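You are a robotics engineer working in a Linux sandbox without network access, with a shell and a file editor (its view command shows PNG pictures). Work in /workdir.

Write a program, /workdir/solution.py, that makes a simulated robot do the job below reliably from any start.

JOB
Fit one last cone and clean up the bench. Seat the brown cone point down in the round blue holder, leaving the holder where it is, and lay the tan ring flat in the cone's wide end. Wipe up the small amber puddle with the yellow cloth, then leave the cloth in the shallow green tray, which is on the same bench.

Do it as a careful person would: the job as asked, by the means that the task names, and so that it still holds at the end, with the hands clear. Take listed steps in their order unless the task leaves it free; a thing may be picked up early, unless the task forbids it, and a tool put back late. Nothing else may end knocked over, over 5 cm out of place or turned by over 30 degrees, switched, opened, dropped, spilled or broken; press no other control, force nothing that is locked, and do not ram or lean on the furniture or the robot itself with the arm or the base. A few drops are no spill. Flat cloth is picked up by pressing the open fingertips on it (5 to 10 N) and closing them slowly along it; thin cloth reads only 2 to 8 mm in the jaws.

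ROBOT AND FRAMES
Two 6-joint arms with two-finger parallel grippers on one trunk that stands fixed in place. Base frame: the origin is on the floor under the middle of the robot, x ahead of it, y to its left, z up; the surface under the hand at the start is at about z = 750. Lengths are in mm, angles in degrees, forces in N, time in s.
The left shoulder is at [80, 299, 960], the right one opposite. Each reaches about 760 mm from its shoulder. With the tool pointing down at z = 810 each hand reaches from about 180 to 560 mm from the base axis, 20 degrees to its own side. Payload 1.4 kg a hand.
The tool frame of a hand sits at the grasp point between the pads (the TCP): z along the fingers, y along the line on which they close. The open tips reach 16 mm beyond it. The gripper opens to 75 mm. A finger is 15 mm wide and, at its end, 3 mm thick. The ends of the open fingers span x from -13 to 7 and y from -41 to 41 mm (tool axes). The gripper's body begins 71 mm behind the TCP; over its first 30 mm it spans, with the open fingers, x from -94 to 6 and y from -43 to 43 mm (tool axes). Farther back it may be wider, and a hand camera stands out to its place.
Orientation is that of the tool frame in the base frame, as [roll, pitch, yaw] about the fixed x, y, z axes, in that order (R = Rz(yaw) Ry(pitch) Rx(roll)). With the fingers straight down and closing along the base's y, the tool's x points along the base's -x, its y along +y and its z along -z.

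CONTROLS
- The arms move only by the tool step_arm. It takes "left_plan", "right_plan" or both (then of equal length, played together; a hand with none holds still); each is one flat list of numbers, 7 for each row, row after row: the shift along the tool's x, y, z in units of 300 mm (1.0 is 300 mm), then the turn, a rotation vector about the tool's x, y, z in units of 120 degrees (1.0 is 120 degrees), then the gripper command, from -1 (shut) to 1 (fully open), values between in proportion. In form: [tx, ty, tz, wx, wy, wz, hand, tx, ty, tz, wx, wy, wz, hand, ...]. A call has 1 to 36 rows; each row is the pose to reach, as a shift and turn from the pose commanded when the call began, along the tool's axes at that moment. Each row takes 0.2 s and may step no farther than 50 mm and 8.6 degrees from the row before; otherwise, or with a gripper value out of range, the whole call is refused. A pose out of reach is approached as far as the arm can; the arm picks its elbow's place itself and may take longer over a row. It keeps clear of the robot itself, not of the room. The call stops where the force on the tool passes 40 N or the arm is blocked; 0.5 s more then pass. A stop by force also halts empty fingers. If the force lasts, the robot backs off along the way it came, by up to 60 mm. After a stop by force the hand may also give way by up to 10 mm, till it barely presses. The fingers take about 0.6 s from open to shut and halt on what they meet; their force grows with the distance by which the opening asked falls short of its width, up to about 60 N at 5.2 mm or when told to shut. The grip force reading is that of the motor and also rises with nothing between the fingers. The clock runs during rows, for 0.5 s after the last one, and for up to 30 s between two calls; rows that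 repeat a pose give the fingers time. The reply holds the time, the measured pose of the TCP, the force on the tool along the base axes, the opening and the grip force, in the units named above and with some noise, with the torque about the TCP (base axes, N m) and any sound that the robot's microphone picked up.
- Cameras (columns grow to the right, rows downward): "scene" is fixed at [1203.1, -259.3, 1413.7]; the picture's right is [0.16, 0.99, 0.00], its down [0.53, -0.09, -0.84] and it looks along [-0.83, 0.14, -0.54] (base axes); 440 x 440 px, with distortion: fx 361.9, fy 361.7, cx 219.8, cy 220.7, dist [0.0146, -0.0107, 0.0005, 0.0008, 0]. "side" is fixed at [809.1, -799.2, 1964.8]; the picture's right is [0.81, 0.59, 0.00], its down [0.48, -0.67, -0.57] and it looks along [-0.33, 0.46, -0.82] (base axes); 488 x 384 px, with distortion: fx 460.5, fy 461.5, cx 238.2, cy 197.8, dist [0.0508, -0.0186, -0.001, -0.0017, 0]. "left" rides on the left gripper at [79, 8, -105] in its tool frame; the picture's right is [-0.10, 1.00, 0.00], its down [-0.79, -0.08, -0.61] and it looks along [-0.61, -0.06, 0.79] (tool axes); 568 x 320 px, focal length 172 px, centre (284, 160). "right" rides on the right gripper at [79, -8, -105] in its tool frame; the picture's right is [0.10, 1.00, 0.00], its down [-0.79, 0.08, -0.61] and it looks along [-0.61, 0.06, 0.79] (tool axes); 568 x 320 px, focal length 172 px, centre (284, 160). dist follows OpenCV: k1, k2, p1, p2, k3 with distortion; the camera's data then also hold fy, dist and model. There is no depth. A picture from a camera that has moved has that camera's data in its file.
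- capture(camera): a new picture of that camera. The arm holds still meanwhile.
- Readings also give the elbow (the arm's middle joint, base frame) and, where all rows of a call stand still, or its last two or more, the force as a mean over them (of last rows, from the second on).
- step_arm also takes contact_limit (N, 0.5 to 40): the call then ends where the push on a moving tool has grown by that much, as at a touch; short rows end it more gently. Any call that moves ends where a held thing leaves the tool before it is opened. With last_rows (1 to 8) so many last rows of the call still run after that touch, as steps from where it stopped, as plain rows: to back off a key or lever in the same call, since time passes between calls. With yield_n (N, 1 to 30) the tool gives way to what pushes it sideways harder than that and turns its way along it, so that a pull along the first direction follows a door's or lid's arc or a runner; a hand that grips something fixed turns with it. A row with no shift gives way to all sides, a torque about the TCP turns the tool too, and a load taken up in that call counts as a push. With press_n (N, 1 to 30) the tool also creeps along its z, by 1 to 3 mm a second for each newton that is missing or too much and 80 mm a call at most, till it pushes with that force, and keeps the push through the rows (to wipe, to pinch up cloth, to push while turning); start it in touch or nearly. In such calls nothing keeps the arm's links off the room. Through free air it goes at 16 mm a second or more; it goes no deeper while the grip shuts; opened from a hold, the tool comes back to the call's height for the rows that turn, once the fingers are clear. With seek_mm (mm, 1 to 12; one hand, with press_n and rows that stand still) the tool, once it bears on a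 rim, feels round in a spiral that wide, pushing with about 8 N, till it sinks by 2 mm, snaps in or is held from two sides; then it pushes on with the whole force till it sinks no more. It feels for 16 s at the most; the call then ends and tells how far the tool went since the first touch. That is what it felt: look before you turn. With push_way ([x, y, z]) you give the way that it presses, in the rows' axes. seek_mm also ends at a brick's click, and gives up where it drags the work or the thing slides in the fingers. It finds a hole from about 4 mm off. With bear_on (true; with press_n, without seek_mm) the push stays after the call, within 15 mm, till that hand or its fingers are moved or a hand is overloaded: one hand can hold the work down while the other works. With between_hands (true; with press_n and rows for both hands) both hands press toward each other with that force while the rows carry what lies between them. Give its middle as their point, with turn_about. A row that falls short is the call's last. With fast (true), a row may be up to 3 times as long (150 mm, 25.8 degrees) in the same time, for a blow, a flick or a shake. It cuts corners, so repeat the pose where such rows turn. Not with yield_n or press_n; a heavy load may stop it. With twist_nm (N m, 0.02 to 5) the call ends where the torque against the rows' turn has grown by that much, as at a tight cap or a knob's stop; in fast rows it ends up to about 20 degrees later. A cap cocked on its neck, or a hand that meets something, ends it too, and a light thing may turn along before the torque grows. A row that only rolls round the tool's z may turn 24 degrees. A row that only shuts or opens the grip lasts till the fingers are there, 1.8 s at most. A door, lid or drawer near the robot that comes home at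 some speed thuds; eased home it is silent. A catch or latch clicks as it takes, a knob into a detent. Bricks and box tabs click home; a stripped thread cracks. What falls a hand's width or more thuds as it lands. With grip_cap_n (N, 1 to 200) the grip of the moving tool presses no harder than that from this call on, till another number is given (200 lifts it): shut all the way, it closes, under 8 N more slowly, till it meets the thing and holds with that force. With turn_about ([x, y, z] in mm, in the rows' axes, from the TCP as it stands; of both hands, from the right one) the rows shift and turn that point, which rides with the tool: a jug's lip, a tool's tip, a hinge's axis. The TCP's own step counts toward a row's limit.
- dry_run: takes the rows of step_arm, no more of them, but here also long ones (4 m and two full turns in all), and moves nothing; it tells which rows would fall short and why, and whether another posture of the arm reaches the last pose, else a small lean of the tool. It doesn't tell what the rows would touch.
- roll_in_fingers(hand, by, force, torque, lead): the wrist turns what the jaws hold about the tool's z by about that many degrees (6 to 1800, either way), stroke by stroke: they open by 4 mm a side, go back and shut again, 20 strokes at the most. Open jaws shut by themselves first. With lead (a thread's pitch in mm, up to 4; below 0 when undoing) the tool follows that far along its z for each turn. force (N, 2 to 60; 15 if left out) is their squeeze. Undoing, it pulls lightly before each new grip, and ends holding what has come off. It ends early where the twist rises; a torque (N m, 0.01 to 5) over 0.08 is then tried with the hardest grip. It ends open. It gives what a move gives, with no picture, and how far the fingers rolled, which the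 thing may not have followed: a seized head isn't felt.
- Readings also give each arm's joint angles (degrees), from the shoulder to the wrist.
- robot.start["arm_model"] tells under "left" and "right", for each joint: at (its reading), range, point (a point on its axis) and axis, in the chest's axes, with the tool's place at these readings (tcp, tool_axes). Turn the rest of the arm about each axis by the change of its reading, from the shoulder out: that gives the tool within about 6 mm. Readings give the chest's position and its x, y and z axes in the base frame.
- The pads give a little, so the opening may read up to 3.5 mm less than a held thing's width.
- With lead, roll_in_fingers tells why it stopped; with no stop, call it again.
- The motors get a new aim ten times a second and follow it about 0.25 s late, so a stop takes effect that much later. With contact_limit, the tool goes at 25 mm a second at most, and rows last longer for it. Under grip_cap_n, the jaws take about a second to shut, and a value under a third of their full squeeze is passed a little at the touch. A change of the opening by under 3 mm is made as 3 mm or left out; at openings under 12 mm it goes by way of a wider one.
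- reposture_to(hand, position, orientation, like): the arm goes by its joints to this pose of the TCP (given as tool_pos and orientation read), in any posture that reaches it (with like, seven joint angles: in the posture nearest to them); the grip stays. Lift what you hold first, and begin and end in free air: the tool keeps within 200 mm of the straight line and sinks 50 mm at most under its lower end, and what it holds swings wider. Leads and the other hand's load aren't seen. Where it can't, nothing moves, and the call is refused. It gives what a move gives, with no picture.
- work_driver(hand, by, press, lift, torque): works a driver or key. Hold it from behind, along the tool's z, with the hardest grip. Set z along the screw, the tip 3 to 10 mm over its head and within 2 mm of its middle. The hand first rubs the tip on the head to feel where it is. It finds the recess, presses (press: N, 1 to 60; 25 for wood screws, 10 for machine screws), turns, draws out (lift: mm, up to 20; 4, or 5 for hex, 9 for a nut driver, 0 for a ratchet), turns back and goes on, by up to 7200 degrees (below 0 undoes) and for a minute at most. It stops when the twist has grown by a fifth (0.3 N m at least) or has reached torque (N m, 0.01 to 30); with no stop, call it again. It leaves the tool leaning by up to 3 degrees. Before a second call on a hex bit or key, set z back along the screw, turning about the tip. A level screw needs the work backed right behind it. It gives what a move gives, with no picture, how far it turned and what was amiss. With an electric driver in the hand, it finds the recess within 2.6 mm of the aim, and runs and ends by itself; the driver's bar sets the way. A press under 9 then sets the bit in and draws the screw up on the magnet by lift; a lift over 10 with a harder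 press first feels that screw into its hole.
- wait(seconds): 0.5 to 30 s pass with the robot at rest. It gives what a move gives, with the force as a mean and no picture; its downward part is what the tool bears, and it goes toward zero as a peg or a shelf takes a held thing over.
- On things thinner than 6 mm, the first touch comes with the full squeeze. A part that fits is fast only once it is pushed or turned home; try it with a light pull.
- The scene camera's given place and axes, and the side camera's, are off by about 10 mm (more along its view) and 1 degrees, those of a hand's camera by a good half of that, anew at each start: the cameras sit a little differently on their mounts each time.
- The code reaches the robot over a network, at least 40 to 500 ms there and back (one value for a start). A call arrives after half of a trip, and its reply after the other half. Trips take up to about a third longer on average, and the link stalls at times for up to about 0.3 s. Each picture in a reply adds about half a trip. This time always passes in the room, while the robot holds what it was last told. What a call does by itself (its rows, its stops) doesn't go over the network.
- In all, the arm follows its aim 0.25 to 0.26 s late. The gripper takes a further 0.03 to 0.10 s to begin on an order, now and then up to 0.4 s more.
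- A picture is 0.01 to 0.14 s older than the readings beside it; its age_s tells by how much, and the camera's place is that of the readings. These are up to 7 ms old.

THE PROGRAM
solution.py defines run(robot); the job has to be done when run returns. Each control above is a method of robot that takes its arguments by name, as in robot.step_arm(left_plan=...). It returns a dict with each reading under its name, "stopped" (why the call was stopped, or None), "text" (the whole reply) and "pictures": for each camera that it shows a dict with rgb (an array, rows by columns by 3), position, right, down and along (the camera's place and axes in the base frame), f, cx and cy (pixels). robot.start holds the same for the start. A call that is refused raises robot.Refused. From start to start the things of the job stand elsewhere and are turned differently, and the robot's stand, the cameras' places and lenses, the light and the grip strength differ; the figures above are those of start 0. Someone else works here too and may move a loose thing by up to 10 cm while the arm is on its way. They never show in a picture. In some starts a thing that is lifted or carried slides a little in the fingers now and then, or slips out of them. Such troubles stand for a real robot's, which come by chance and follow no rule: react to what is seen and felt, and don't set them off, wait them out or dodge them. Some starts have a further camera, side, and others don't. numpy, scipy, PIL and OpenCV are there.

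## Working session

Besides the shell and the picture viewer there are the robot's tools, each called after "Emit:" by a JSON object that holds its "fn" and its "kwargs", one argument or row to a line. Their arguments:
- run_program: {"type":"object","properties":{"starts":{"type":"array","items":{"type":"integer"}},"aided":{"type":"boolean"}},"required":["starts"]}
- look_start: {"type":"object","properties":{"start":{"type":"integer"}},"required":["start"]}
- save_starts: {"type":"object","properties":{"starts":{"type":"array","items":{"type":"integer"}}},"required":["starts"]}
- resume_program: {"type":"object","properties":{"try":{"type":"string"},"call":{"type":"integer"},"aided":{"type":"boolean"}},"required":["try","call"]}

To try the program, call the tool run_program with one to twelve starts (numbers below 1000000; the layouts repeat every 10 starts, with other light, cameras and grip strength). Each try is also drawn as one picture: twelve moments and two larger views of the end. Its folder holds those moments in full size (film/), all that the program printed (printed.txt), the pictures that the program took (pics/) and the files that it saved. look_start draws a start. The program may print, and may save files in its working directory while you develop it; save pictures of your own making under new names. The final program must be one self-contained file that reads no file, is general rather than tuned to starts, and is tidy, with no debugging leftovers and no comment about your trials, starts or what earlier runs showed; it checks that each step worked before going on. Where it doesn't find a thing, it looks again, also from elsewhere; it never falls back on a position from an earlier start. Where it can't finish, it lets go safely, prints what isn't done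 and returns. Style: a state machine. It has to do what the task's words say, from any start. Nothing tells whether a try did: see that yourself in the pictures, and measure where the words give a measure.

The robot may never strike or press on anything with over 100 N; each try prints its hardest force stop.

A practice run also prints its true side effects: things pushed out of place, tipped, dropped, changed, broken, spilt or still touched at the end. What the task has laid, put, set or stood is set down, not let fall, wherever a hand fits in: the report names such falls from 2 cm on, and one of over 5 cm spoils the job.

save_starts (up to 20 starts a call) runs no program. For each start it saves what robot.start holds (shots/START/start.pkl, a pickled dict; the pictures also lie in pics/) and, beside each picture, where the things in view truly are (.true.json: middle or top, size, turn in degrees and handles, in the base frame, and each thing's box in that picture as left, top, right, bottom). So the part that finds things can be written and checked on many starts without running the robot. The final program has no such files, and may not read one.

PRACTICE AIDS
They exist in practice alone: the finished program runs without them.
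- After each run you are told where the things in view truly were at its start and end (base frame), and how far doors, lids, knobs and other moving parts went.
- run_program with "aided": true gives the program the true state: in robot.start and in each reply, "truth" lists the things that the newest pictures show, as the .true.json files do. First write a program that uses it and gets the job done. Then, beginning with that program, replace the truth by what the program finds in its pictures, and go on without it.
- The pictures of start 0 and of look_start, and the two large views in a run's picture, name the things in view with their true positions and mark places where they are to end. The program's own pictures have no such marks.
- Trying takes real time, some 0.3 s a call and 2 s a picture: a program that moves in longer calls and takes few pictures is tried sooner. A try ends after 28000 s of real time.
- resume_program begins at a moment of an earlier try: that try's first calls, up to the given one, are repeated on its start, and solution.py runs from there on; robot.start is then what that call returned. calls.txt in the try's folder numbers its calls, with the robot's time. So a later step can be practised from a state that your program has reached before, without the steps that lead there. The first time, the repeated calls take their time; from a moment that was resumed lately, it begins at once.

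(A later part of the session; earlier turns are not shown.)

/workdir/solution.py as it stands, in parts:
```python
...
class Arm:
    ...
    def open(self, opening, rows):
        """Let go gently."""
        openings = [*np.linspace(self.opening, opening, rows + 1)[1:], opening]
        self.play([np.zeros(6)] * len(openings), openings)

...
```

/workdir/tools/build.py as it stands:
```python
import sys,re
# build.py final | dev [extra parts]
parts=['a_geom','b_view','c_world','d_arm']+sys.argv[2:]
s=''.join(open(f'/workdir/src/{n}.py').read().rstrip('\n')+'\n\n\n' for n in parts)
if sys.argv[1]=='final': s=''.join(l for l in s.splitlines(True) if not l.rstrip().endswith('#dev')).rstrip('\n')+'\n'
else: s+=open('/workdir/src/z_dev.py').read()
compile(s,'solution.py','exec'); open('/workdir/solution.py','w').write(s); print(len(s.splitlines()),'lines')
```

Emit:
{"fn": "run_program", "kwargs": {
  "starts": [9010,9021,9033,9044,9055,9068,19000,19011,19024,19036,19047,19059],
  "aided": true
}}

```text
start 9010: the program ran to its end; ended at 204 s after 125 calls; force stops 0; side effects: none; picture: runs/026_start9010/film.png
truly, at the start (base frame, mm): brown cone middle [334.0, 251.0, 799.0], turned -32.0 degrees; blue cone holder top [450.0, 290.0, 755.0], turned -90.0 degrees; tan ring middle [324.0, 383.0, 758.0], turned 141.0 degrees; yellow wiping cloth middle [608.0, 50.0, 751.0], its own corners [[503.0, 148.0, 751.0], [507.0, -49.0, 751.0], [706.0, -45.0, 751.0], [701.0, 152.0, 752.0]], 100% lying open; green packing tray middle [404.0, -357.0, 775.0], turned 60.0 degrees; cone holder middle [450.0, 290.0, 776.0], turned -90.0 degrees; glue bottle middle [570.0, 450.0, 804.0], turned -80.0 degrees
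truly, at the end (base frame, mm): brown cone middle [451.0, 290.0, 804.0], turned -30.0 degrees; blue cone holder top [451.0, 290.0, 755.0], turned -90.0 degrees; tan ring middle [451.0, 291.0, 845.0], turned 90.0 degrees; yellow wiping cloth middle [381.0, -338.0, 764.0], its own corners [[363.0, -364.0, 756.0], [309.0, -380.0, 755.0], [432.0, -385.0, 755.0], [487.0, -322.0, 755.0]], 39% lying open; green packing tray middle [404.0, -357.0, 775.0], turned 60.0 degrees; cone holder middle [451.0, 290.0, 776.0], turned -90.0 degrees; glue bottle middle [570.0, 450.0, 804.0], turned -80.0 degrees
truly, parts that move: bench scale tare button slides from 0 (shut) to 2 (open) mm: -0 at the start, -0 to -0 on the way, -0 at the end
take_cone: the cone has moved
take_ring: the ring has moved
take_cloth: the cloth has moved
stow_cloth: the tray has moved
The job is done.

start 9021: the program ran to its end; ended at 254 s after 129 calls; force stops 0; side effects: none; picture: runs/026_start9021/film.png
truly, at the start (base frame, mm): brown cone middle [351.0, 191.0, 799.0], turned 154.0 degrees; blue cone holder top [500.0, 240.0, 755.0], turned -90.0 degrees; tan ring middle [448.0, 342.0, 758.0], turned -174.0 degrees; yellow wiping cloth middle [658.0, 0.0, 751.0], its own corners [[553.0, 98.0, 751.0], [557.0, -99.0, 751.0], [756.0, -95.0, 751.0], [751.0, 102.0, 752.0]], 100% lying open; green packing tray middle [413.0, -237.0, 775.0], turned 0.0 degrees; cone holder middle [500.0, 240.0, 776.0], turned -90.0 degrees; glue bottle middle [620.0, 400.0, 804.0], turned -80.0 degrees
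truly, at the end (base frame, mm): brown cone middle [501.0, 240.0, 804.0], turned 151.0 degrees; blue cone holder top [501.0, 240.0, 755.0], turned -89.0 degrees; tan ring middle [501.0, 240.0, 845.0], turned 151.0 degrees; yellow wiping cloth middle [419.0, -272.0, 765.0], its own corners [[448.0, -200.0, 757.0], [327.0, -313.0, 755.0], [444.0, -256.0, 765.0], [464.0, -212.0, 755.0]], 38% lying open; green packing tray middle [413.0, -237.0, 775.0], turned 0.0 degrees; cone holder middle [501.0, 240.0, 776.0], turned -89.0 degrees; glue bottle middle [620.0, 400.0, 804.0], turned -80.0 degrees
truly, parts that move: bench scale tare button slides from 0 (shut) to 2 (open) mm: -0 at the start, -0 to -0 on the way, -0 at the end
take_cone: the cone has moved
move_ring: the ring has moved
take_cloth: the cloth has moved
stow_cloth: the tray has moved
The job is done.

start 9033: the program ran to its end; ended at 215 s after 126 calls; force stops 0; side effects: none; picture: runs/026_start9033/film.png
truly, at the start (base frame, mm): brown cone middle [260.0, 190.0, 799.0], turned -90.0 degrees; blue cone holder top [400.0, 290.0, 755.0], turned -90.0 degrees; tan ring middle [300.0, 379.0, 758.0], turned 39.0 degrees; yellow wiping cloth middle [558.0, 50.0, 751.0], its own corners [[453.0, 148.0, 751.0], [457.0, -49.0, 751.0], [656.0, -45.0, 751.0], [651.0, 152.0, 752.0]], 100% lying open; green packing tray middle [372.0, -301.0, 775.0], turned 29.0 degrees; cone holder middle [400.0, 290.0, 776.0], turned -90.0 degrees; glue bottle middle [520.0, 450.0, 804.0], turned -80.0 degrees; glue bottle cap middle [660.0, 455.0, 845.0], turned -100.0 degrees; bench scale tare button middle [614.0, -205.0, 769.0], slid to -0.0 (shut 0.0, open 2.0); glue bottle middle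 [660.0, 455.0, 804.0], turned -100.0 degrees
truly, at the end (base frame, mm): brown cone middle [401.0, 290.0, 804.0], turned -31.0 degrees; blue cone holder top [401.0, 290.0, 755.0], turned -91.0 degrees; tan ring middle [401.0, 290.0, 845.0], turned -31.0 degrees; yellow wiping cloth middle [378.0, -287.0, 765.0], its own corners [[380.0, -333.0, 755.0], [337.0, -346.0, 756.0], [375.0, -345.0, 760.0], [471.0, -259.0, 755.0]], 27% lying open; green packing tray middle [372.0, -301.0, 775.0], turned 29.0 degrees; cone holder middle [401.0, 290.0, 776.0], turned -91.0 degrees; glue bottle middle [520.0, 450.0, 804.0], turned -80.0 degrees; bench scale tare button middle [614.0, -205.0, 769.0], slid to -0.0 (shut 0.0, open 2.0); glue bottle cap middle [660.0, 455.0, 845.0], turned -100.0 degrees
truly, parts that move: bench scale tare button slides from 0 (shut) to 2 (open) mm: -0 at the start, -0 to -0 on the way, -0 at the end
take_cone: the cone has moved
move_ring: the ring has moved
take_cloth: the cloth has moved
stow_cloth: the tray has moved
The job is done.

start 9044: the program ran to its end; ended at 202 s after 122 calls; force stops 0; side effects: none; picture: runs/026_start9044/film.png
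truly, at the start (base frame, mm): brown cone middle [329.0, 122.0, 799.0], turned 6.0 degrees; blue cone holder top [450.0, 190.0, 755.0], turned -90.0 degrees; tan ring middle [335.0, 227.0, 758.0], turned -113.0 degrees; yellow wiping cloth middle [608.0, -50.0, 751.0], its own corners [[503.0, 48.0, 751.0], [507.0, -149.0, 751.0], [706.0, -145.0, 751.0], [701.0, 52.0, 752.0]], 100% lying open; green packing tray middle [385.0, -405.0, 775.0], turned 84.0 degrees; cone holder middle [450.0, 190.0, 776.0], turned -90.0 degrees; glue bottle middle [570.0, 350.0, 804.0], turned -80.0 degrees
truly, at the end (base frame, mm): brown cone middle [451.0, 190.0, 804.0], turned 31.0 degrees; blue cone holder top [451.0, 190.0, 755.0], turned -90.0 degrees; tan ring middle [451.0, 191.0, 845.0], turned 151.0 degrees; yellow wiping cloth middle [357.0, -385.0, 765.0], its own corners [[430.0, -413.0, 755.0], [403.0, -307.0, 755.0], [278.0, -420.0, 755.0], [425.0, -410.0, 760.0]], 38% lying open; green packing tray middle [385.0, -405.0, 775.0], turned 84.0 degrees; cone holder middle [451.0, 190.0, 776.0], turned -90.0 degrees; glue bottle middle [570.0, 350.0, 804.0], turned -80.0 degrees
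truly, parts that move: bench scale tare button slides from 0 (shut) to 2 (open) mm: -0 at the start, -0 to -0 on the way, -0 at the end
take_cone: the cone has moved
take_ring: the ring has moved
take_cloth: the cloth has moved
stow_cloth: the tray has moved
The job is done.

start 9055: the program ran to its end; ended at 209 s after 134 calls; force stops 0; side effects: none; picture: runs/026_start9055/film.png
truly, at the start (base frame, mm): brown cone middle [379.0, 177.0, 799.0], turned -106.0 degrees; blue cone holder top [500.0, 190.0, 755.0], turned -90.0 degrees; tan ring middle [430.0, 336.0, 758.0], turned -58.0 degrees; yellow wiping cloth middle [658.0, -50.0, 751.0], its own corners [[553.0, 48.0, 751.0], [557.0, -149.0, 751.0], [756.0, -145.0, 751.0], [751.0, 52.0, 752.0]], 100% lying open; green packing tray middle [468.0, -343.0, 775.0], turned 11.0 degrees; cone holder middle [500.0, 190.0, 776.0], turned -90.0 degrees; glue bottle middle [620.0, 350.0, 804.0], turned -80.0 degrees
truly, at the end (base frame, mm): brown cone middle [500.0, 190.0, 804.0], turned -90.0 degrees; blue cone holder top [500.0, 190.0, 755.0], turned -90.0 degrees; tan ring middle [500.0, 189.0, 845.0], turned -90.0 degrees; yellow wiping cloth middle [474.0, -317.0, 764.0], its own corners [[558.0, -364.0, 755.0], [426.0, -364.0, 760.0], [494.0, -350.0, 763.0], [561.0, -286.0, 760.0]], 32% lying open; green packing tray middle [468.0, -343.0, 775.0], turned 11.0 degrees; cone holder middle [500.0, 190.0, 776.0], turned -90.0 degrees; glue bottle middle [620.0, 350.0, 804.0], turned -80.0 degrees
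truly, parts that move: bench scale tare button slides from 0 (shut) to 2 (open) mm: -0 at the start, -0 to -0 on the way, -0 at the end
take_cone: the cone has moved
take_ring: the ring has moved
take_cloth: the cloth has moved
stow_cloth: the tray has moved
The job is done.

start 9068: the program ran to its end; ended at 254 s after 128 calls; force stops 0; side effects: none; picture: runs/026_start9068/film.png
truly, at the start (base frame, mm): brown cone middle [360.0, 190.0, 799.0], turned -90.0 degrees; blue cone holder top [500.0, 290.0, 755.0], turned -90.0 degrees; tan ring middle [413.0, 417.0, 758.0], turned 49.0 degrees; yellow wiping cloth middle [658.0, 50.0, 751.0], its own corners [[553.0, 148.0, 751.0], [557.0, -49.0, 751.0], [756.0, -45.0, 751.0], [751.0, 152.0, 752.0]], 100% lying open; green packing tray middle [433.0, -268.0, 775.0], turned 120.0 degrees; cone holder middle [500.0, 290.0, 776.0], turned -90.0 degrees; glue bottle middle [620.0, 450.0, 804.0], turned -80.0 degrees
truly, at the end (base frame, mm): brown cone middle [500.0, 290.0, 804.0], turned -30.0 degrees; blue cone holder top [500.0, 290.0, 755.0], turned -90.0 degrees; tan ring middle [500.0, 291.0, 846.0], turned 31.0 degrees; yellow wiping cloth middle [395.0, -288.0, 769.0], its own corners [[369.0, -242.0, 755.0], [424.0, -289.0, 756.0], [489.0, -278.0, 755.0], [461.0, -250.0, 761.0]], 25% lying open; green packing tray middle [433.0, -268.0, 775.0], turned 120.0 degrees; cone holder middle [500.0, 290.0, 776.0], turned -90.0 degrees; glue bottle middle [620.0, 450.0, 804.0], turned -80.0 degrees
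truly, parts that move: bench scale tare button slides from 0 (shut) to 2 (open) mm: -0 at the start, -0 to -0 on the way, -0 at the end
take_cone: the cone has moved
move_ring: the ring has moved
take_cloth: the right arm was stopped: stopped in row 7 (right hand): the held thing left the tool; the commanded pose is now the measured one
stow_cloth: the tray has moved
The job is done.

start 19000: the program ran to its end; ended at 74 s after 46 calls; force stops 0; side effects: none; picture: runs/026_start19000/film.png
truly, at the start (base frame, mm): brown cone middle [334.0, 251.0, 799.0], turned -32.0 degrees; blue cone holder top [450.0, 290.0, 755.0], turned -90.0 degrees; tan ring middle [324.0, 383.0, 758.0], turned 141.0 degrees; yellow wiping cloth middle [608.0, 50.0, 751.0], its own corners [[503.0, 148.0, 751.0], [507.0, -49.0, 751.0], [706.0, -45.0, 751.0], [701.0, 152.0, 752.0]], 100% lying open; green packing tray middle [404.0, -357.0, 775.0], turned 60.0 degrees; cone holder middle [450.0, 290.0, 776.0], turned -90.0 degrees; glue bottle middle [570.0, 450.0, 804.0], turned -80.0 degrees
truly, at the end (base frame, mm): brown cone middle [450.0, 290.0, 804.0], turned -30.0 degrees; blue cone holder top [450.0, 290.0, 755.0], turned -90.0 degrees; tan ring middle [450.0, 290.0, 845.0], turned 90.0 degrees; yellow wiping cloth middle [608.0, 50.0, 751.0], its own corners [[503.0, 148.0, 751.0], [507.0, -49.0, 751.0], [706.0, -45.0, 751.0], [701.0, 152.0, 752.0]], 100% lying open; green packing tray middle [404.0, -357.0, 775.0], turned 60.0 degrees; cone holder middle [450.0, 290.0, 776.0], turned -90.0 degrees; glue bottle middle [570.0, 450.0, 804.0], turned -80.0 degrees
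The job is done.

start 19011: the program ran to its end; ended at 87 s after 50 calls; force stops 0; side effects: none; picture: runs/026_start19011/film.png
truly, at the start (base frame, mm): brown cone middle [351.0, 191.0, 799.0], turned 154.0 degrees; blue cone holder top [500.0, 240.0, 755.0], turned -90.0 degrees; tan ring middle [448.0, 342.0, 758.0], turned -174.0 degrees; yellow wiping cloth middle [658.0, 0.0, 751.0], its own corners [[553.0, 98.0, 751.0], [557.0, -99.0, 751.0], [756.0, -95.0, 751.0], [751.0, 102.0, 752.0]], 100% lying open; green packing tray middle [413.0, -237.0, 775.0], turned 0.0 degrees; cone holder middle [500.0, 240.0, 776.0], turned -90.0 degrees; glue bottle middle [620.0, 400.0, 804.0], turned -80.0 degrees
truly, at the end (base frame, mm): brown cone middle [500.0, 240.0, 804.0], turned 150.0 degrees; blue cone holder top [500.0, 240.0, 755.0], turned -90.0 degrees; tan ring middle [500.0, 240.0, 846.0], turned 150.0 degrees; yellow wiping cloth middle [658.0, 0.0, 751.0], its own corners [[553.0, 98.0, 751.0], [557.0, -99.0, 751.0], [756.0, -95.0, 751.0], [751.0, 102.0, 752.0]], 100% lying open; green packing tray middle [413.0, -237.0, 775.0], turned 0.0 degrees; cone holder middle [500.0, 240.0, 776.0], turned -90.0 degrees; glue bottle middle [620.0, 400.0, 804.0], turned -80.0 degrees
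The job is done.

start 19024: the program ran to its end; ended at 96 s after 51 calls; force stops 0; side effects: none; picture: runs/026_start19024/film.png
truly, at the start (base frame, mm): brown cone middle [329.0, 122.0, 799.0], turned 6.0 degrees; blue cone holder top [450.0, 190.0, 755.0], turned -90.0 degrees; tan ring middle [335.0, 227.0, 758.0], turned -113.0 degrees; yellow wiping cloth middle [608.0, -50.0, 751.0], its own corners [[503.0, 48.0, 751.0], [507.0, -149.0, 751.0], [706.0, -145.0, 751.0], [701.0, 52.0, 752.0]], 100% lying open; green packing tray middle [385.0, -405.0, 775.0], turned 84.0 degrees; cone holder middle [450.0, 190.0, 776.0], turned -90.0 degrees; glue bottle middle [570.0, 350.0, 804.0], turned -80.0 degrees
truly, at the end (base frame, mm): brown cone middle [451.0, 191.0, 804.0], turned 31.0 degrees; blue cone holder top [451.0, 191.0, 755.0], turned -89.0 degrees; tan ring middle [451.0, 191.0, 845.0], turned 151.0 degrees; yellow wiping cloth middle [608.0, -50.0, 751.0], its own corners [[503.0, 48.0, 751.0], [507.0, -149.0, 751.0], [706.0, -145.0, 751.0], [701.0, 52.0, 752.0]], 100% lying open; green packing tray middle [385.0, -405.0, 775.0], turned 84.0 degrees; cone holder middle [451.0, 191.0, 776.0], turned -89.0 degrees; glue bottle middle [570.0, 350.0, 804.0], turned -80.0 degrees
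The job is done.

start 19036: the program ran to its end; ended at 100 s after 52 calls; force stops 0; side effects: none; picture: runs/026_start19036/film.png
truly, at the start (base frame, mm): brown cone middle [334.0, 109.0, 799.0], turned -73.0 degrees; blue cone holder top [450.0, 190.0, 755.0], turned -90.0 degrees; tan ring middle [392.0, 303.0, 758.0], turned 39.0 degrees; yellow wiping cloth middle [608.0, -50.0, 751.0], its own corners [[503.0, 48.0, 751.0], [507.0, -149.0, 751.0], [706.0, -145.0, 751.0], [701.0, 52.0, 752.0]], 100% lying open; green packing tray middle [383.0, -397.0, 775.0], turned 6.0 degrees; cone holder middle [450.0, 190.0, 776.0], turned -90.0 degrees; glue bottle middle [570.0, 350.0, 804.0], turned -80.0 degrees
truly, at the end (base frame, mm): brown cone middle [451.0, 190.0, 804.0], turned -30.0 degrees; blue cone holder top [451.0, 190.0, 755.0], turned -90.0 degrees; tan ring middle [451.0, 190.0, 845.0], turned -30.0 degrees; yellow wiping cloth middle [608.0, -50.0, 751.0], its own corners [[503.0, 48.0, 751.0], [507.0, -149.0, 751.0], [706.0, -145.0, 751.0], [701.0, 52.0, 752.0]], 100% lying open; green packing tray middle [383.0, -397.0, 775.0], turned 6.0 degrees; cone holder middle [451.0, 190.0, 776.0], turned -90.0 degrees; glue bottle middle [570.0, 350.0, 804.0], turned -80.0 degrees
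The job is done.

start 19047: the program ran to its end; ended at 82 s after 51 calls; force stops 0; side effects: none; picture: runs/026_start19047/film.png
truly, at the start (base frame, mm): brown cone middle [331.0, 116.0, 799.0], turned -161.0 degrees; blue cone holder top [450.0, 190.0, 755.0], turned -90.0 degrees; tan ring middle [355.0, 244.0, 758.0], turned 157.0 degrees; yellow wiping cloth middle [608.0, -50.0, 751.0], its own corners [[503.0, 48.0, 751.0], [507.0, -149.0, 751.0], [706.0, -145.0, 751.0], [701.0, 52.0, 752.0]], 100% lying open; green packing tray middle [389.0, -353.0, 775.0], turned 36.0 degrees; cone holder middle [450.0, 190.0, 776.0], turned -90.0 degrees; glue bottle middle [570.0, 350.0, 804.0], turned -80.0 degrees
truly, at the end (base frame, mm): brown cone middle [450.0, 190.0, 804.0], turned -150.0 degrees; blue cone holder top [450.0, 190.0, 755.0], turned -90.0 degrees; tan ring middle [450.0, 189.0, 846.0], turned 150.0 degrees; yellow wiping cloth middle [608.0, -50.0, 751.0], its own corners [[503.0, 48.0, 751.0], [507.0, -149.0, 751.0], [706.0, -145.0, 751.0], [701.0, 52.0, 752.0]], 100% lying open; green packing tray middle [389.0, -353.0, 775.0], turned 36.0 degrees; cone holder middle [450.0, 190.0, 776.0], turned -90.0 degrees; glue bottle middle [570.0, 350.0, 804.0], turned -80.0 degrees
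The job is done.

start 19059: the program ran to its end; ended at 78 s after 48 calls; force stops 0; side effects: none; picture: runs/026_start19059/film.png
truly, at the start (base frame, mm): brown cone middle [340.0, 226.0, 799.0], turned -119.0 degrees; blue cone holder top [450.0, 290.0, 755.0], turned -90.0 degrees; tan ring middle [328.0, 368.0, 758.0], turned 137.0 degrees; yellow wiping cloth middle [608.0, 50.0, 751.0], its own corners [[503.0, 148.0, 751.0], [507.0, -49.0, 751.0], [706.0, -45.0, 751.0], [701.0, 152.0, 752.0]], 100% lying open; green packing tray middle [445.0, -311.0, 775.0], turned -151.0 degrees; cone holder middle [450.0, 290.0, 776.0], turned -90.0 degrees; glue bottle middle [570.0, 450.0, 804.0], turned -80.0 degrees; glue bottle cap middle [710.0, 455.0, 845.0], turned -100.0 degrees
truly, at the end (base frame, mm): brown cone middle [450.0, 290.0, 804.0], turned -150.0 degrees; blue cone holder top [450.0, 290.0, 755.0], turned -90.0 degrees; tan ring middle [450.0, 290.0, 845.0], turned 90.0 degrees; yellow wiping cloth middle [608.0, 50.0, 751.0], its own corners [[503.0, 148.0, 751.0], [507.0, -49.0, 751.0], [706.0, -45.0, 751.0], [701.0, 152.0, 752.0]], 100% lying open; green packing tray middle [445.0, -311.0, 775.0], turned -151.0 degrees; cone holder middle [450.0, 290.0, 776.0], turned -90.0 degrees; glue bottle middle [570.0, 450.0, 804.0], turned -80.0 degrees
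The job is done.
```

```bash
cd /workdir && python3 tools/build.py final e_job && wc -l solution.py && awk 'length>120' solution.py | wc -l && grep -n -i -E "truth|\.true|log\(|open\(|imwrite|pickle|fault|debug|trial|start [0-9]" solution.py; python3 -m pyflakes solution.py 2>/dev/null; python3 -c "import ast;ast.parse(open('/workdir/solution.py').read());print('ok')"
```

```text
1695 lines
1695 solution.py
0
202:# Hue range and least strength, in the plane of log(R/G) and log(G/B) measured from the bench.
235:        logs = np.log(cv2.GaussianBlur(rgb, (0, 0), 1.0) + 6)
822:    best = max(groups, key=lambda group: len({k for k, _, _ in group}), default=[])
997:    def open(self, opening, rows):
1227:        load.arm.open(load.grip.wide, rows)
ok
```

```bash
cd /workdir && sed -n 1,520p solution.py
```

```text
"""Seat the cone in its holder, lay the ring in it, wipe up the puddle, put the cloth in the tray.

Things are found by colour and measured by fitting their outlines.  The same outlines calibrate the
arms and cameras as the job goes on, so that all moves are planned in true bench coordinates.
Lengths are in mm, angles in degrees; a pose is a 4 x 4 matrix.
"""
from collections import namedtuple
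from itertools import product

import cv2
import numpy as np
from numpy.linalg import inv, norm
from scipy import ndimage
from scipy.spatial import ConvexHull
from scipy.spatial.transform import Rotation

BENCH = 750.0
UP = np.array([0.0, 0.0, 1.0])


class Trouble(Exception):
    """A step cannot be carried on with."""


# ---------------------------------------------------------------- geometry

def turn(vector):
    return cv2.Rodrigues(np.radians(np.asarray(vector, float)))[0]


def turn_of(matrix):
    return Rotation.from_matrix(matrix[:3, :3]).as_rotvec(degrees=True)


def frame(axes=np.eye(3), at=(0, 0, 0)):
    pose = np.eye(4)
    pose[:3, :3], pose[:3, 3] = axes, at
    return pose


def shift(x=0.0, y=0.0, z=0.0):
    return frame(at=(x, y, z))


def spin(x=0.0, y=0.0, z=0.0):
    return frame(turn((x, y, z)))


def from_six(six):
    return frame(turn(six[3:]), six[:3])


def to_six(pose):
    return np.r_[pose[:3, 3], turn_of(pose)]


def nudged(pose, six):
    """The pose shifted, and turned about its own origin, along the base axes."""
    return frame(turn(six[3:]) @ pose[:3, :3], pose[:3, 3] + six[:3])


def gap(pose, goal):
    """The nudge that takes the pose to the goal."""
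    return np.r_[goal[:3, 3] - pose[:3, 3], turn_of(goal[:3, :3] @ pose[:3, :3].T)]


def carry(pose, points):
    return np.asarray(points, float) @ pose[:3, :3].T + pose[:3, 3]


def standing(x, y, yaw, z=BENCH):
    return frame(turn((0, 0, yaw)), (x, y, z))


def footing(pose):
    """The x, y and yaw of a pose."""
    return np.array([*pose[:2, 3], bearing(pose[:, 0])])


def pointing_down(at, yaw=0.0, lean=0.0):
    """A tool pose; the fingers lean forward, away from the hand's camera."""
    return frame(turn((0, 0, yaw)) @ np.diag([-1.0, 1.0, -1.0]) @ turn((0, -lean, 0)), at)


def backed(tool, z):
    """The tool at a height, if it is lower: drawn back along its fingers, then raised."""
    tool = tool @ shift(z=-np.clip((z - tool[2, 3]) / -tool[2, 2], 0, 120))
    return shift(z=max(0.0, z - tool[2, 3])) @ tool


def between(first, last, count):
    """Poses evenly spaced on the straight way from one to another, the last included."""
    return [nudged(first, gap(first, last) * k / count) for k in range(1, count + 1)]


def six_turns(pose):
    return [pose @ spin(z=angle) for angle in range(0, 360, 60)]


def nearest_turn(pose, other):
    """A six-sided thing's pose, in the turn that comes nearest to another pose."""
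    return min(six_turns(pose), key=lambda turned: norm(gap(other, turned)[3:]))


def bearing(vector):
    return np.degrees(np.arctan2(vector[1], vector[0]))


def heading(angle):
    return np.array([np.cos(np.radians(angle)), np.sin(np.radians(angle)), 0.0])


def tilt_of(pose):
    return np.degrees(np.arccos(np.clip(pose[2, 2], -1, 1)))


def wrapped(angle, period=360.0):
    return (angle + period / 2) % period - period / 2


def slopes(function, x, step=1e-3):
    """A function's value and its Jacobian."""
    value = function(x)
    return value, np.array([(function(x + step * e) - value) / step for e in np.eye(len(x))]).T


# ---------------------------------------------------------------- shapes

def polygon(radius, z, sides=6, first=0.0):
    return np.array([radius * heading(first + 360 * k / sides) + z * UP for k in range(sides)])


def rounded_box(half_x, half_y, radius, z):
    return np.array([radius * heading(90 * k + a) + (sx * (half_x - radius), sy * (half_y - radius), z)
                     for k, (sx, sy) in enumerate(((1, 1), (-1, 1), (-1, -1), (1, -1)))
                     for a in range(0, 91, 15)])


def bulging_hexagon(corners, flats, z):
    """Six arcs, from the distances of their ends and of their middles."""
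    ends = polygon(1, 0) * np.c_[corners] + z * UP
    middles = polygon(1, 0, first=30) * np.c_[flats] + z * UP
    return np.concatenate([ends * (1 - t) * (1 - 2 * t) + middles * 4 * t * (1 - t)
                           + np.roll(ends, -1, 0) * t * (2 * t - 1) for t in (0, .2, .4, .6, .8)])


CONE_HEIGHT, CONE_FLAT, CONE_SLOPE = 99.0, 35.3, 19.0
RING_RIM, RING_HEIGHT, RING_WIDTH = 14.4, 16.0, 58.0
RING_TOP = bulging_hexagon([34.4, 32.4, 32.4, 32.5, 33.9, 31.1],
                           [30.7, 29.5, 29.2, 30.7, 28.9, 30.0], RING_RIM)
HOLDER_HEIGHT = 52.0
TRAY_HALF, TRAY_HEIGHT = np.array([129.0, 154.0]), 52.0

# Convex parts in the thing's own frame (origin under its middle), the turn that leaves it alike,
# and the pixels by which its edge shows inside its true outline.
Shape = namedtuple("Shape", "parts period inset")
SHAPES = {
    "cone": Shape([np.r_[polygon(40.6, CONE_HEIGHT), polygon(2.1, 0)]], 60, 0.3),
    "holder": Shape([np.r_[polygon(40.2, 0, 48), polygon(40.2, 7.2, 48)],
                     np.r_[polygon(27.7, 0, 48), polygon(27.7, HOLDER_HEIGHT, 48)]], 60, 0.3),
    "socket": Shape([polygon(21.6, HOLDER_HEIGHT)], 60, 0.3),
    "ring": Shape([np.r_[RING_TOP, polygon(18.9, 0)]], 60, 0.1),
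    "held ring": Shape([np.r_[RING_TOP, polygon(18.9, 0)]], 60, 0.1),
    "laid ring": Shape([RING_TOP], 60, 0.1),
    "tray": Shape([np.r_[rounded_box(*TRAY_HALF, 20, TRAY_HEIGHT), rounded_box(*TRAY_HALF, 20, 50),
                         rounded_box(*TRAY_HALF - 22, 12, 0)]], 180, -0.3),
}

# The ways in which a thing can rest on the bench, the usual one first.
UPRIGHT = np.eye(4)
ON_ITS_SIDE = shift(x=-60, z=1.7) @ spin(y=90 - CONE_SLOPE) @ spin(z=-90)
UPSIDE_DOWN = shift(z=RING_HEIGHT) @ spin(x=180)
RESTS = {"holder": [UPRIGHT], "tray": [UPRIGHT], "cone": [UPRIGHT, ON_ITS_SIDE], "ring": [UPRIGHT, UPSIDE_DOWN]}

# A finger's outline as its hand's camera sees it, in tool axes, y counted from the pad's face.
FINGER = np.array([(7.7, 12.9, -30.5), (7.7, 6.9, -16.5), (7.7, 5.0, -8.5), (7.7, 3.7, -0.5),
                   (7.7, 2.6, 5.5), (7.7, 1.5, 11.5), (5.8, 0.2, 14.5), (-3.5, -0.2, 14.5),
                   (-7.0, -0.1, 11.5), (-13.3, 0.1, 5.5), (-19.1, 0.3, -0.5), (-26.6, 0.6, -10.5),
                   (-34.4, 0.8, -20.5), (-46.1, 1.3, -35.5)])
TIP = 16.0


def hand_points(opening):
    """Points all over a hand, in its tool's axes: fingers, body, camera and wrist."""
    pad = opening / 2
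    boxes = [((-13, 8), (pad, pad + 5), (-5, TIP)), ((-34, 8), (pad, pad + 13), (-30, -5)),
             ((-50, 8), (pad, pad + 25), (-55, -30)), ((-94, 8), (0, 50), (-101, -42)),
             ((60, 102), (0, 25), (-125, -90)), ((-140, 10), (0, 45), (-200, -130))]
    half = np.concatenate([np.stack(np.meshgrid(*[np.linspace(low, high, int((high - low) / 14) + 2)
                                                  for low, high in box]), -1).reshape(-1, 3) for box in boxes])
    return np.r_[half, half * (1, -1, 1)]


def clearance(points, name, pose):
    """The least distance of some points from a thing."""
    own = np.c_[carry(inv(pose), points), np.ones(len(points))]
    return min((own @ ConvexHull(part).equations.T).max(1).min() for part in SHAPES[name].parts)


# ---------------------------------------------------------------- pictures

# Hue range and least strength, in the plane of log(R/G) and log(G/B) measured from the bench.
COLOURS = {"cone": (-30, 27, 0.13), "ring": (33, 61, 0.13), "puddle": (61, 79, 0.17),
           "cloth": (79, 100, 0.40), "tray": (135, 180, 0.25), "holder": (-155, -110, 0.20)}
# The mix of R, G and B that rises where a thing ends; shadows don't show in the coloured mixes.
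BRIGHTNESS = (0.3, 0.59, 0.11)
EDGE_MIX = {"ring": (-1.6, 0.0, 1.6), "tray": (1.0, -1.0, 0.0), "laid ring": (-0.5, -1.0, 0.0),
            **dict.fromkeys(("cone", "holder", "socket", "finger"), BRIGHTNESS)}

# Pixels by which a picture's true centre lies up and left of the given one.
CENTRE_SHIFT = np.array([0.2, 0.5])
# The bench seen from above, in square cells.
CELL = 2.0
GRID = np.stack(np.meshgrid(np.arange(130, 850, CELL), np.arange(-680, 680, CELL), indexing="ij"), -1)

Edges = namedtuple("Edges", "points pixels normals")
Fit = namedtuple("Fit", "pose edges match seen")


class View:
    """One picture, its lens, the camera's pose as read and the colour of each pixel."""

    def __init__(self, camera, picture):
        self.camera = camera
        rgb = np.asarray(picture["rgb"], np.float32)
        self.size = np.array(rgb.shape[1::-1])
        self.focal = np.array([picture["f"], picture.get("fy", picture["f"])], float)
        self.centre = np.array([picture["cx"], picture["cy"]], float) - CENTRE_SHIFT
        self.lens = np.array(picture.get("dist", np.zeros(5)), float)
        u, _, vt = np.linalg.svd(np.array([picture["right"], picture["down"], picture["along"]]).T)
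        self.pose_read = frame(u @ vt, picture["position"])
        self.pose = self.pose_read
        self.joints = self.opening = self.fingers = None

        logs = np.log(cv2.GaussianBlur(rgb, (0, 0), 1.0) + 6)
        light, red, yellow = logs.mean(2), logs[..., 0] - logs[..., 1], logs[..., 1] - logs[..., 2]
        pale = (np.abs(red) < 0.25) & (np.abs(yellow) < 0.3)
        bench = pale & (light >= np.percentile(light[pale], 60))
        self.rgb = rgb / np.median(rgb[bench], axis=0)
        self.light, red, yellow = (x - np.median(x[bench]) for x in (light, red, yellow))
        hue, strength = np.degrees(np.arctan2(yellow, red)), np.hypot(red, yellow)
        self.masks = {name: (hue > low) & (hue <= high) & (strength > least)
                      for name, (low, high, least) in COLOURS.items()}
        wide = cv2.GaussianBlur(red, (0, 0), 1.5)
        self.masks["cone"] = (self.masks["cone"] | (self.light < -1.7)) & (wide > 0.12) & (self.light < -0.7)
        for name in ("ring", "puddle", "tray", "holder", "cloth"):
            self.masks[name] &= (self.light > -2.0) & ~self.masks["cone"]
        coloured = np.any(list(self.masks.values()), axis=0)
        self.masks["finger"] = (self.light < -0.85) & ~coloured
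        self.masks["laid ring"] = self.masks["ring"]
        self.bare = ~coloured & ~self.masks["finger"]

    def project(self, points):
        """Pixels of points given in the camera's frame."""
        x = points[:, :2] / np.maximum(points[:, 2:], 1.0)
        if self.lens.any():
            k1, k2, p1, p2, k3 = self.lens
            (u, v), r2 = x.T, np.minimum((x ** 2).sum(1), 1.5)
            gain = 1 + k1 * r2 + k2 * r2 ** 2 + k3 * r2 ** 3
            x = np.c_[u * gain + 2 * p1 * u * v + p2 * (r2 + 2 * u * u),
                      v * gain + p1 * (r2 + 2 * v * v) + 2 * p2 * u * v]
        return x * self.focal + self.centre

    def pixels_of(self, points):
        return self.project(carry(inv(self.pose), points))

    def on_level(self, pixels, z):
        """Where the rays through these pixels meet the level z."""
        x = (np.asarray(pixels, float).reshape(-1, 2) - self.centre) / self.focal
        if self.lens.any():
            x = cv2.undistortPoints(x[:, None], np.eye(3), self.lens)[:, 0]
        rays = np.c_[x, np.ones(len(x))] @ self.pose[:3, :3].T
        return self.pose[:3, 3] + rays * (z - self.pose[2, 3]) / np.minimum(rays[:, 2:], -1e-3)

    def inside(self, pixels, margin=3):
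        return ((pixels >= margin) & (pixels <= self.size - 1 - margin)).all(-1)

    @staticmethod
    def sample(image, pixels):
        pixels = pixels.astype(np.float32).reshape(len(pixels), -1, 2)
        return cv2.remap(image.astype(np.float32), pixels[..., 0], pixels[..., 1], cv2.INTER_LINEAR,
                         borderMode=cv2.BORDER_REPLICATE)

    def overhead(self, mask, z=BENCH):
        """A mask of the picture laid on the bench's grid, as if all of it lay at the level z."""
        near = carry(inv(self.pose), np.c_[GRID.reshape(-1, 2), np.full(GRID.size // 2, z)])
        pixels = self.project(near).reshape(GRID.shape)
        ahead = near[:, 2].reshape(GRID.shape[:2]) > 20
        return (self.sample(mask, pixels) > 0.5) & self.inside(pixels) & ahead

    def blobs(self, name, least=12):
        """Masks of the connected patches of a colour, the largest first."""
        mask = cv2.morphologyEx(self.masks[name].astype(np.uint8), cv2.MORPH_OPEN, np.ones((3, 3)))
        count, labels, stats, _ = cv2.connectedComponentsWithStats(mask)
        order = sorted(range(1, count), key=lambda k: -stats[k, cv2.CC_STAT_AREA])
        return [labels == k for k in order[:12] if stats[k, cv2.CC_STAT_AREA] >= least]

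    def silhouette(self, name, pose):
        image = np.zeros(self.light.shape, np.uint8)
        for part in SHAPES[name].parts:
            pixels = np.clip(self.pixels_of(carry(pose, part)), -3000, 3000)
            cv2.fillConvexPoly(image, cv2.convexHull(np.round(pixels * 8).astype(np.int32)), 1, shift=3)
        return image > 0

    def shows(self, name, pose):
        """The share of a thing's silhouette that has its colour."""
        shape = self.silhouette(name, pose)
        return self.masks[name][shape].sum() / max(shape.sum(), 50)

    def outline(self, name, relative):
        """Points of a thing that lie on its outline, and the outward normals there."""
        parts = [(part, carry(relative, part)) for part in SHAPES[name].parts]
        if min(near[:, 2].min() for _, near in parts) < 15:
            return np.zeros((0, 3)), np.zeros((0, 2))
        hulls = [cv2.convexHull(self.project(near).astype(np.float32), returnPoints=False)[:, 0]
                 for _, near in parts]
        shapes = [self.project(near[hull]) for (_, near), hull in zip(parts, hulls)]
        points, normals = [], []
        for (part, near), hull, corners in zip(parts, hulls, shapes):
            sides = np.roll(corners, -1, 0) - corners
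            lengths = np.maximum(norm(sides, axis=1), 1e-6)
            ends = np.cumsum(lengths)
            along = np.arange(0.5, ends[-1], max(2.0, ends[-1] / 150))
            k = np.searchsorted(ends, along)
            t = (1 - (ends[k] - along) / lengths[k])[:, None]
            pixels = corners[k] + sides[k] * t
            normal = sides[k, ::-1] * (1, -1) / lengths[k, None]
            normal *= np.sign(((pixels - corners.mean(0)) * normal).sum(1))[:, None]
            free = np.ones(len(k), bool)
            for other in shapes:
                if other is not corners:
                    free &= [cv2.pointPolygonTest(other.astype(np.float32), tuple(p), True) < -2 for p in pixels]
            first, second = hull[k], np.roll(hull, -1)[k]
            t = t * near[first, 2:] / (t * near[first, 2:] + (1 - t) * near[second, 2:])
            points.append((part[first] * (1 - t) + part[second] * t)[free])
            normals.append(normal[free])
        return np.concatenate(points), np.concatenate(normals)

    def edges(self, name, relative, points, normals, reach):
        """The edges in the picture that lie nearest to these points of an outline."""
        if not len(points):
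            return Edges(points, normals, normals)
        pixels = self.project(carry(relative, points))
        start, good = np.zeros(len(pixels)), np.ones(len(pixels), bool)
        if name not in ("socket", "held ring"):
            t = np.arange(-reach - 1, reach + 1.01, 0.5)
            within = self.sample(self.masks[name], pixels[:, None] + normals[:, None] * t[:, None]) > 0.5
            cost = np.where(within[:, :-1] & ~within[:, 1:], np.abs(t[:-1]), np.inf)
            start, good = t[cost.argmin(1)] + 0.25, np.isfinite(cost.min(1))
        t = np.arange(-4, 4.01, 0.25)
        line = pixels[:, None] + normals[:, None] * (start[:, None] + t)[..., None]
        sideways = normals[:, None, ::-1] * (1, -1)
        colours = np.mean([self.sample(self.rgb, line + sideways * k) for k in (-1, 0, 1)], axis=0)
        if name in EDGE_MIX:
            profile = colours @ EDGE_MIX[name]
        else:
            contrast = colours[:, t > 2].mean(1) - colours[:, t < -2].mean(1)
            profile = (colours * contrast[:, None]).sum(2) / np.maximum(norm(contrast, axis=1), 1e-6)[:, None]
        rise = ndimage.gaussian_filter1d(profile, 2.0, axis=1, order=1) * (np.abs(t) < 2.3)
        k, rows = rise.argmax(1).clip(1, len(t) - 2), np.arange(len(pixels))
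        before, peak, after = rise[rows, k - 1], rise[rows, k], rise[rows, k + 1]
        good &= (peak > (0.004 if name == "socket" else 0.008)) & (before > 0) & (after > 0)
        fine = np.clip(0.5 * (before - after) / np.minimum(before - 2 * peak + after, -1e-9), -1, 1)
        found = pixels + normals * (start + t[k] + 0.25 * fine)[:, None]
        good &= self.inside(found)
        beyond = found + 3 * normals
        if name == "socket":
            for side in (beyond, found - 2 * normals):
                good &= self.sample(self.masks["holder"], side)[:, 0] > 0.9
        elif name == "laid ring":
            good &= self.sample(self.light, found + normals * 1.5)[:, 0] < -0.9
        elif name == "held ring":
            good &= self.sample(self.fingers, beyond)[:, 0] < 0.1
        else:
            good &= self.sample(self.light, beyond)[:, 0] > (-1.25 if name in ("ring", "tray") else -0.7)
        inset = SHAPES[name].inset if name in SHAPES else 0.0
        return Edges(points[good], (found + inset * normals)[good], normals[good])

    def misfit(self, relative, edges):
        return ((self.project(carry(relative, edges.points)) - edges.pixels) * edges.normals).sum(1)

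    def thing_edges(self, name, pose, reach):
        relative = inv(self.pose) @ pose
        return self.edges(name, relative, *self.outline(name, relative), reach)

    def finger_edges(self, relative, reach):
        """Edges of both fingers; relative is the tool's pose in the camera's frame."""
        points, normals = [], []
        corners = FINGER if self.opening > 30 else FINGER[:7]
        for side in (1, -1):
            line = (corners + (0, self.opening / 2, 0)) * (1, side, 1)
            pixels = self.project(carry(relative, line))
            for k in range(len(line) - 1):
                step = pixels[k + 1] - pixels[k]
                count = max(1, int(norm(step) / 1.5))
                points += [line[k] + (line[k + 1] - line[k]) * (j + 0.5) / count for j in range(count)]
                normals += [side * step[::-1] * (-1, 1) / norm(step)] * count
        return self.edges("finger", relative, np.array(points), np.array(normals), reach)

    def agreement(self, name, pose):
        """How well a thing's silhouette and its colour overlap, and what share of it shows beside the ring."""
        shape, colour = self.silhouette(name, pose), self.masks[name]
        both = (shape & colour).sum()
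        if both < 10:
            return 0.0, 0.0
        inner = cv2.erode(shape.astype(np.uint8), np.ones((3, 3))) > 0
        outer = cv2.dilate(shape.astype(np.uint8), np.ones((5, 5))) > 0
        _, labels = cv2.connectedComponents(colour.astype(np.uint8))
        spill = np.isin(labels, np.unique(labels[inner & colour])) & ~outer
        whole = sum(cv2.contourArea(cv2.convexHull(self.pixels_of(carry(pose, part)).astype(np.float32)))
                    for part in SHAPES[name].parts[:1])
        whole = max(whole, shape.sum()) - (shape & self.masks["ring"] & ~colour).sum()
        return both / (both + (inner & self.bare).sum() + spill.sum()), both / whole

    def fit(self, name, guess, spread, reaches=(10, 6, 4, 3, 2, 2)):
        """Fit a thing's outline from a guessed pose; spread is the doubt in its six directions."""
        six, to_camera = np.zeros(6), inv(self.pose)
        for reach in reaches:
            edges = self.thing_edges(name, nudged(guess, six), reach)
            if len(edges.points) < 10:
                return Fit(guess, edges, 0.0, 0.0)
            six = refine(lambda x: self.misfit(to_camera @ nudged(guess, x), edges), six, spread, reach)
        pose = nudged(guess, six)
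        close = 1 / (1 + self.misfit(to_camera @ pose, edges) ** 2)
        match, seen = self.agreement(name, pose)
        return Fit(pose, edges, match * close.mean(), seen)

    def best_corner(self, name, pose, spread):
        """The ring's corners are not quite alike: fit it with each of them in the first one's place."""
        fits = [self.fit(name, turned, spread, (5, 3, 2, 2)) for turned in six_turns(pose)]
        return max(fits, key=lambda fit: fit.match)

    def fit_held_ring(self, held):
        """Fit the ring wherever it has slid between the pads; all poses are in the tool's axes."""
        lines = [self.pixels_of((FINGER + (0, self.opening / 2, 0)) * (1, side, 1)) for side in (1, -1)]
        blank = np.zeros(self.light.shape, np.uint8)
        self.fingers = cv2.dilate(cv2.fillPoly(blank.copy(), np.int32(lines), 1), np.ones((7, 7)))
        shade = cv2.fillPoly(blank, [np.int32(np.r_[lines[0][7:], lines[1][:6:-1]])], 1) & (self.light < -0.85)
        self.masks["held ring"] = ring = self.masks["ring"] | (shade > 0)
        slides = np.array([(x, 0, z) for x in np.arange(-12, 12.1, 1.0) for z in np.arange(-10, 10.1, 2.0)])
        choices = []
        for pivot in range(-24, 25, 3):
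            pose = nudged(held @ shift(z=RING_RIM), np.array([0, 0, 0, 0, pivot, 0.0])) @ shift(z=-RING_RIM)
            points, normals = self.outline("held ring", inv(self.pose) @ pose)
            pixels = self.pixels_of((carry(pose, points) + slides[:, None]).reshape(-1, 3))
            pixels = pixels.reshape(len(slides), -1, 2)
            parted = sum(self.sample(ring, pixels - k * normals) - self.sample(ring, pixels + k * normals)
                         for k in (1, 3))
            scores = (parted * (1 - self.sample(self.fingers, pixels))).sum(1)
            scores -= 0.7 * norm(slides, axis=1) + 0.4 * abs(pivot)
            choices.append((scores.max(), shift(*slides[scores.argmax()]) @ pose))
        return self.fit("held ring", max(choices, key=lambda choice: choice[0])[1], (4, 1.5, 4, 1.5, 5, 1.5), (3, 2, 2))

    def socket_edges(self, holder):
        """The turn of the holder's six-sided socket and its edges, if they show."""
        best = None
        for angle in range(0, 60, 4):
            pose = holder @ spin(z=angle)
            edges = self.thing_edges("socket", pose, 2)
            off = np.abs(self.misfit(inv(self.pose) @ pose, edges))
            score = np.exp(-off ** 2 / 0.5).sum()
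            if best is None or score > best[0]:
                best = score, pose, edges
        score, pose, edges = best
        total = len(self.outline("socket", inv(self.pose) @ pose)[0])
        return (pose, edges) if total >= 28 and score > 0.4 * total else None


def edge_weights(misfit, scale=0.4):
    """Robust weights; neighbouring points of an outline err alike, so many count as few."""
    return 1 / (1 + (misfit / scale) ** 2) / 0.3 ** 2 / max(1.0, len(misfit) / 14)


def refine(misfit, x, spread, reach):
    """A few robust Gauss-Newton steps, with x held to zero as firmly as spread says."""
    prior = np.diag(1 / np.square(np.asarray(spread, float)))
    for _ in range(3):
        value, jacobian = slopes(misfit, x)
        weighted = jacobian.T * edge_weights(value, 0.2 * reach)
        x = x - np.linalg.solve(weighted @ jacobian + prior, weighted @ value + prior @ x)
    return x


# ---------------------------------------------------------------- arm geometry

# Near a straight elbow the readings trail the arm by seconds; such postures are kept away from.
STRAIGHT_ELBOW = 20.0
# Degrees that each joint gives per N m.
GIVE = np.array([0.72, 0.72, 0.72, 5.7, 5.7, 5.7])


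class Chain:
    """An arm's joints, from the model that the robot gives."""

    def __init__(self, start, hand):
        model, chest = start["arm_model"][hand], np.array(start["chest position"], float)
        self.used = [k for k, axis in enumerate(model["axis"]) if norm(axis) > 0.5]
        self.rest = np.array(model["at"], float)[self.used]
        self.limits = np.array(model["range"], float)[self.used]
        self.points = np.array(model["point"], float)[self.used] + chest
        self.axes = np.array([np.divide(model["axis"][k], norm(model["axis"][k])) for k in self.used])
        u, _, vt = np.linalg.svd(np.array(model["tool_axes"], float).T)
        self.tool = frame(u @ vt, model["tcp"] + chest)
        self.shoulder = self.points[0]

    def links(self, joints):
        """The motion of each link from its rest."""
        motions, motion = [], np.eye(4)
        for point, axis, angle in zip(self.points, self.axes, joints - self.rest):
            axes = turn(axis * angle)
            motion = motion @ frame(axes, point - axes @ point)
            motions.append(motion)
        return motions

    def pose(self, joints):
        return self.links(joints)[-1] @ self.tool

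    def room(self, joints):
        return min(*joints - self.limits[:, 0], *self.limits[:, 1] - joints, joints[2] - STRAIGHT_ELBOW)
```

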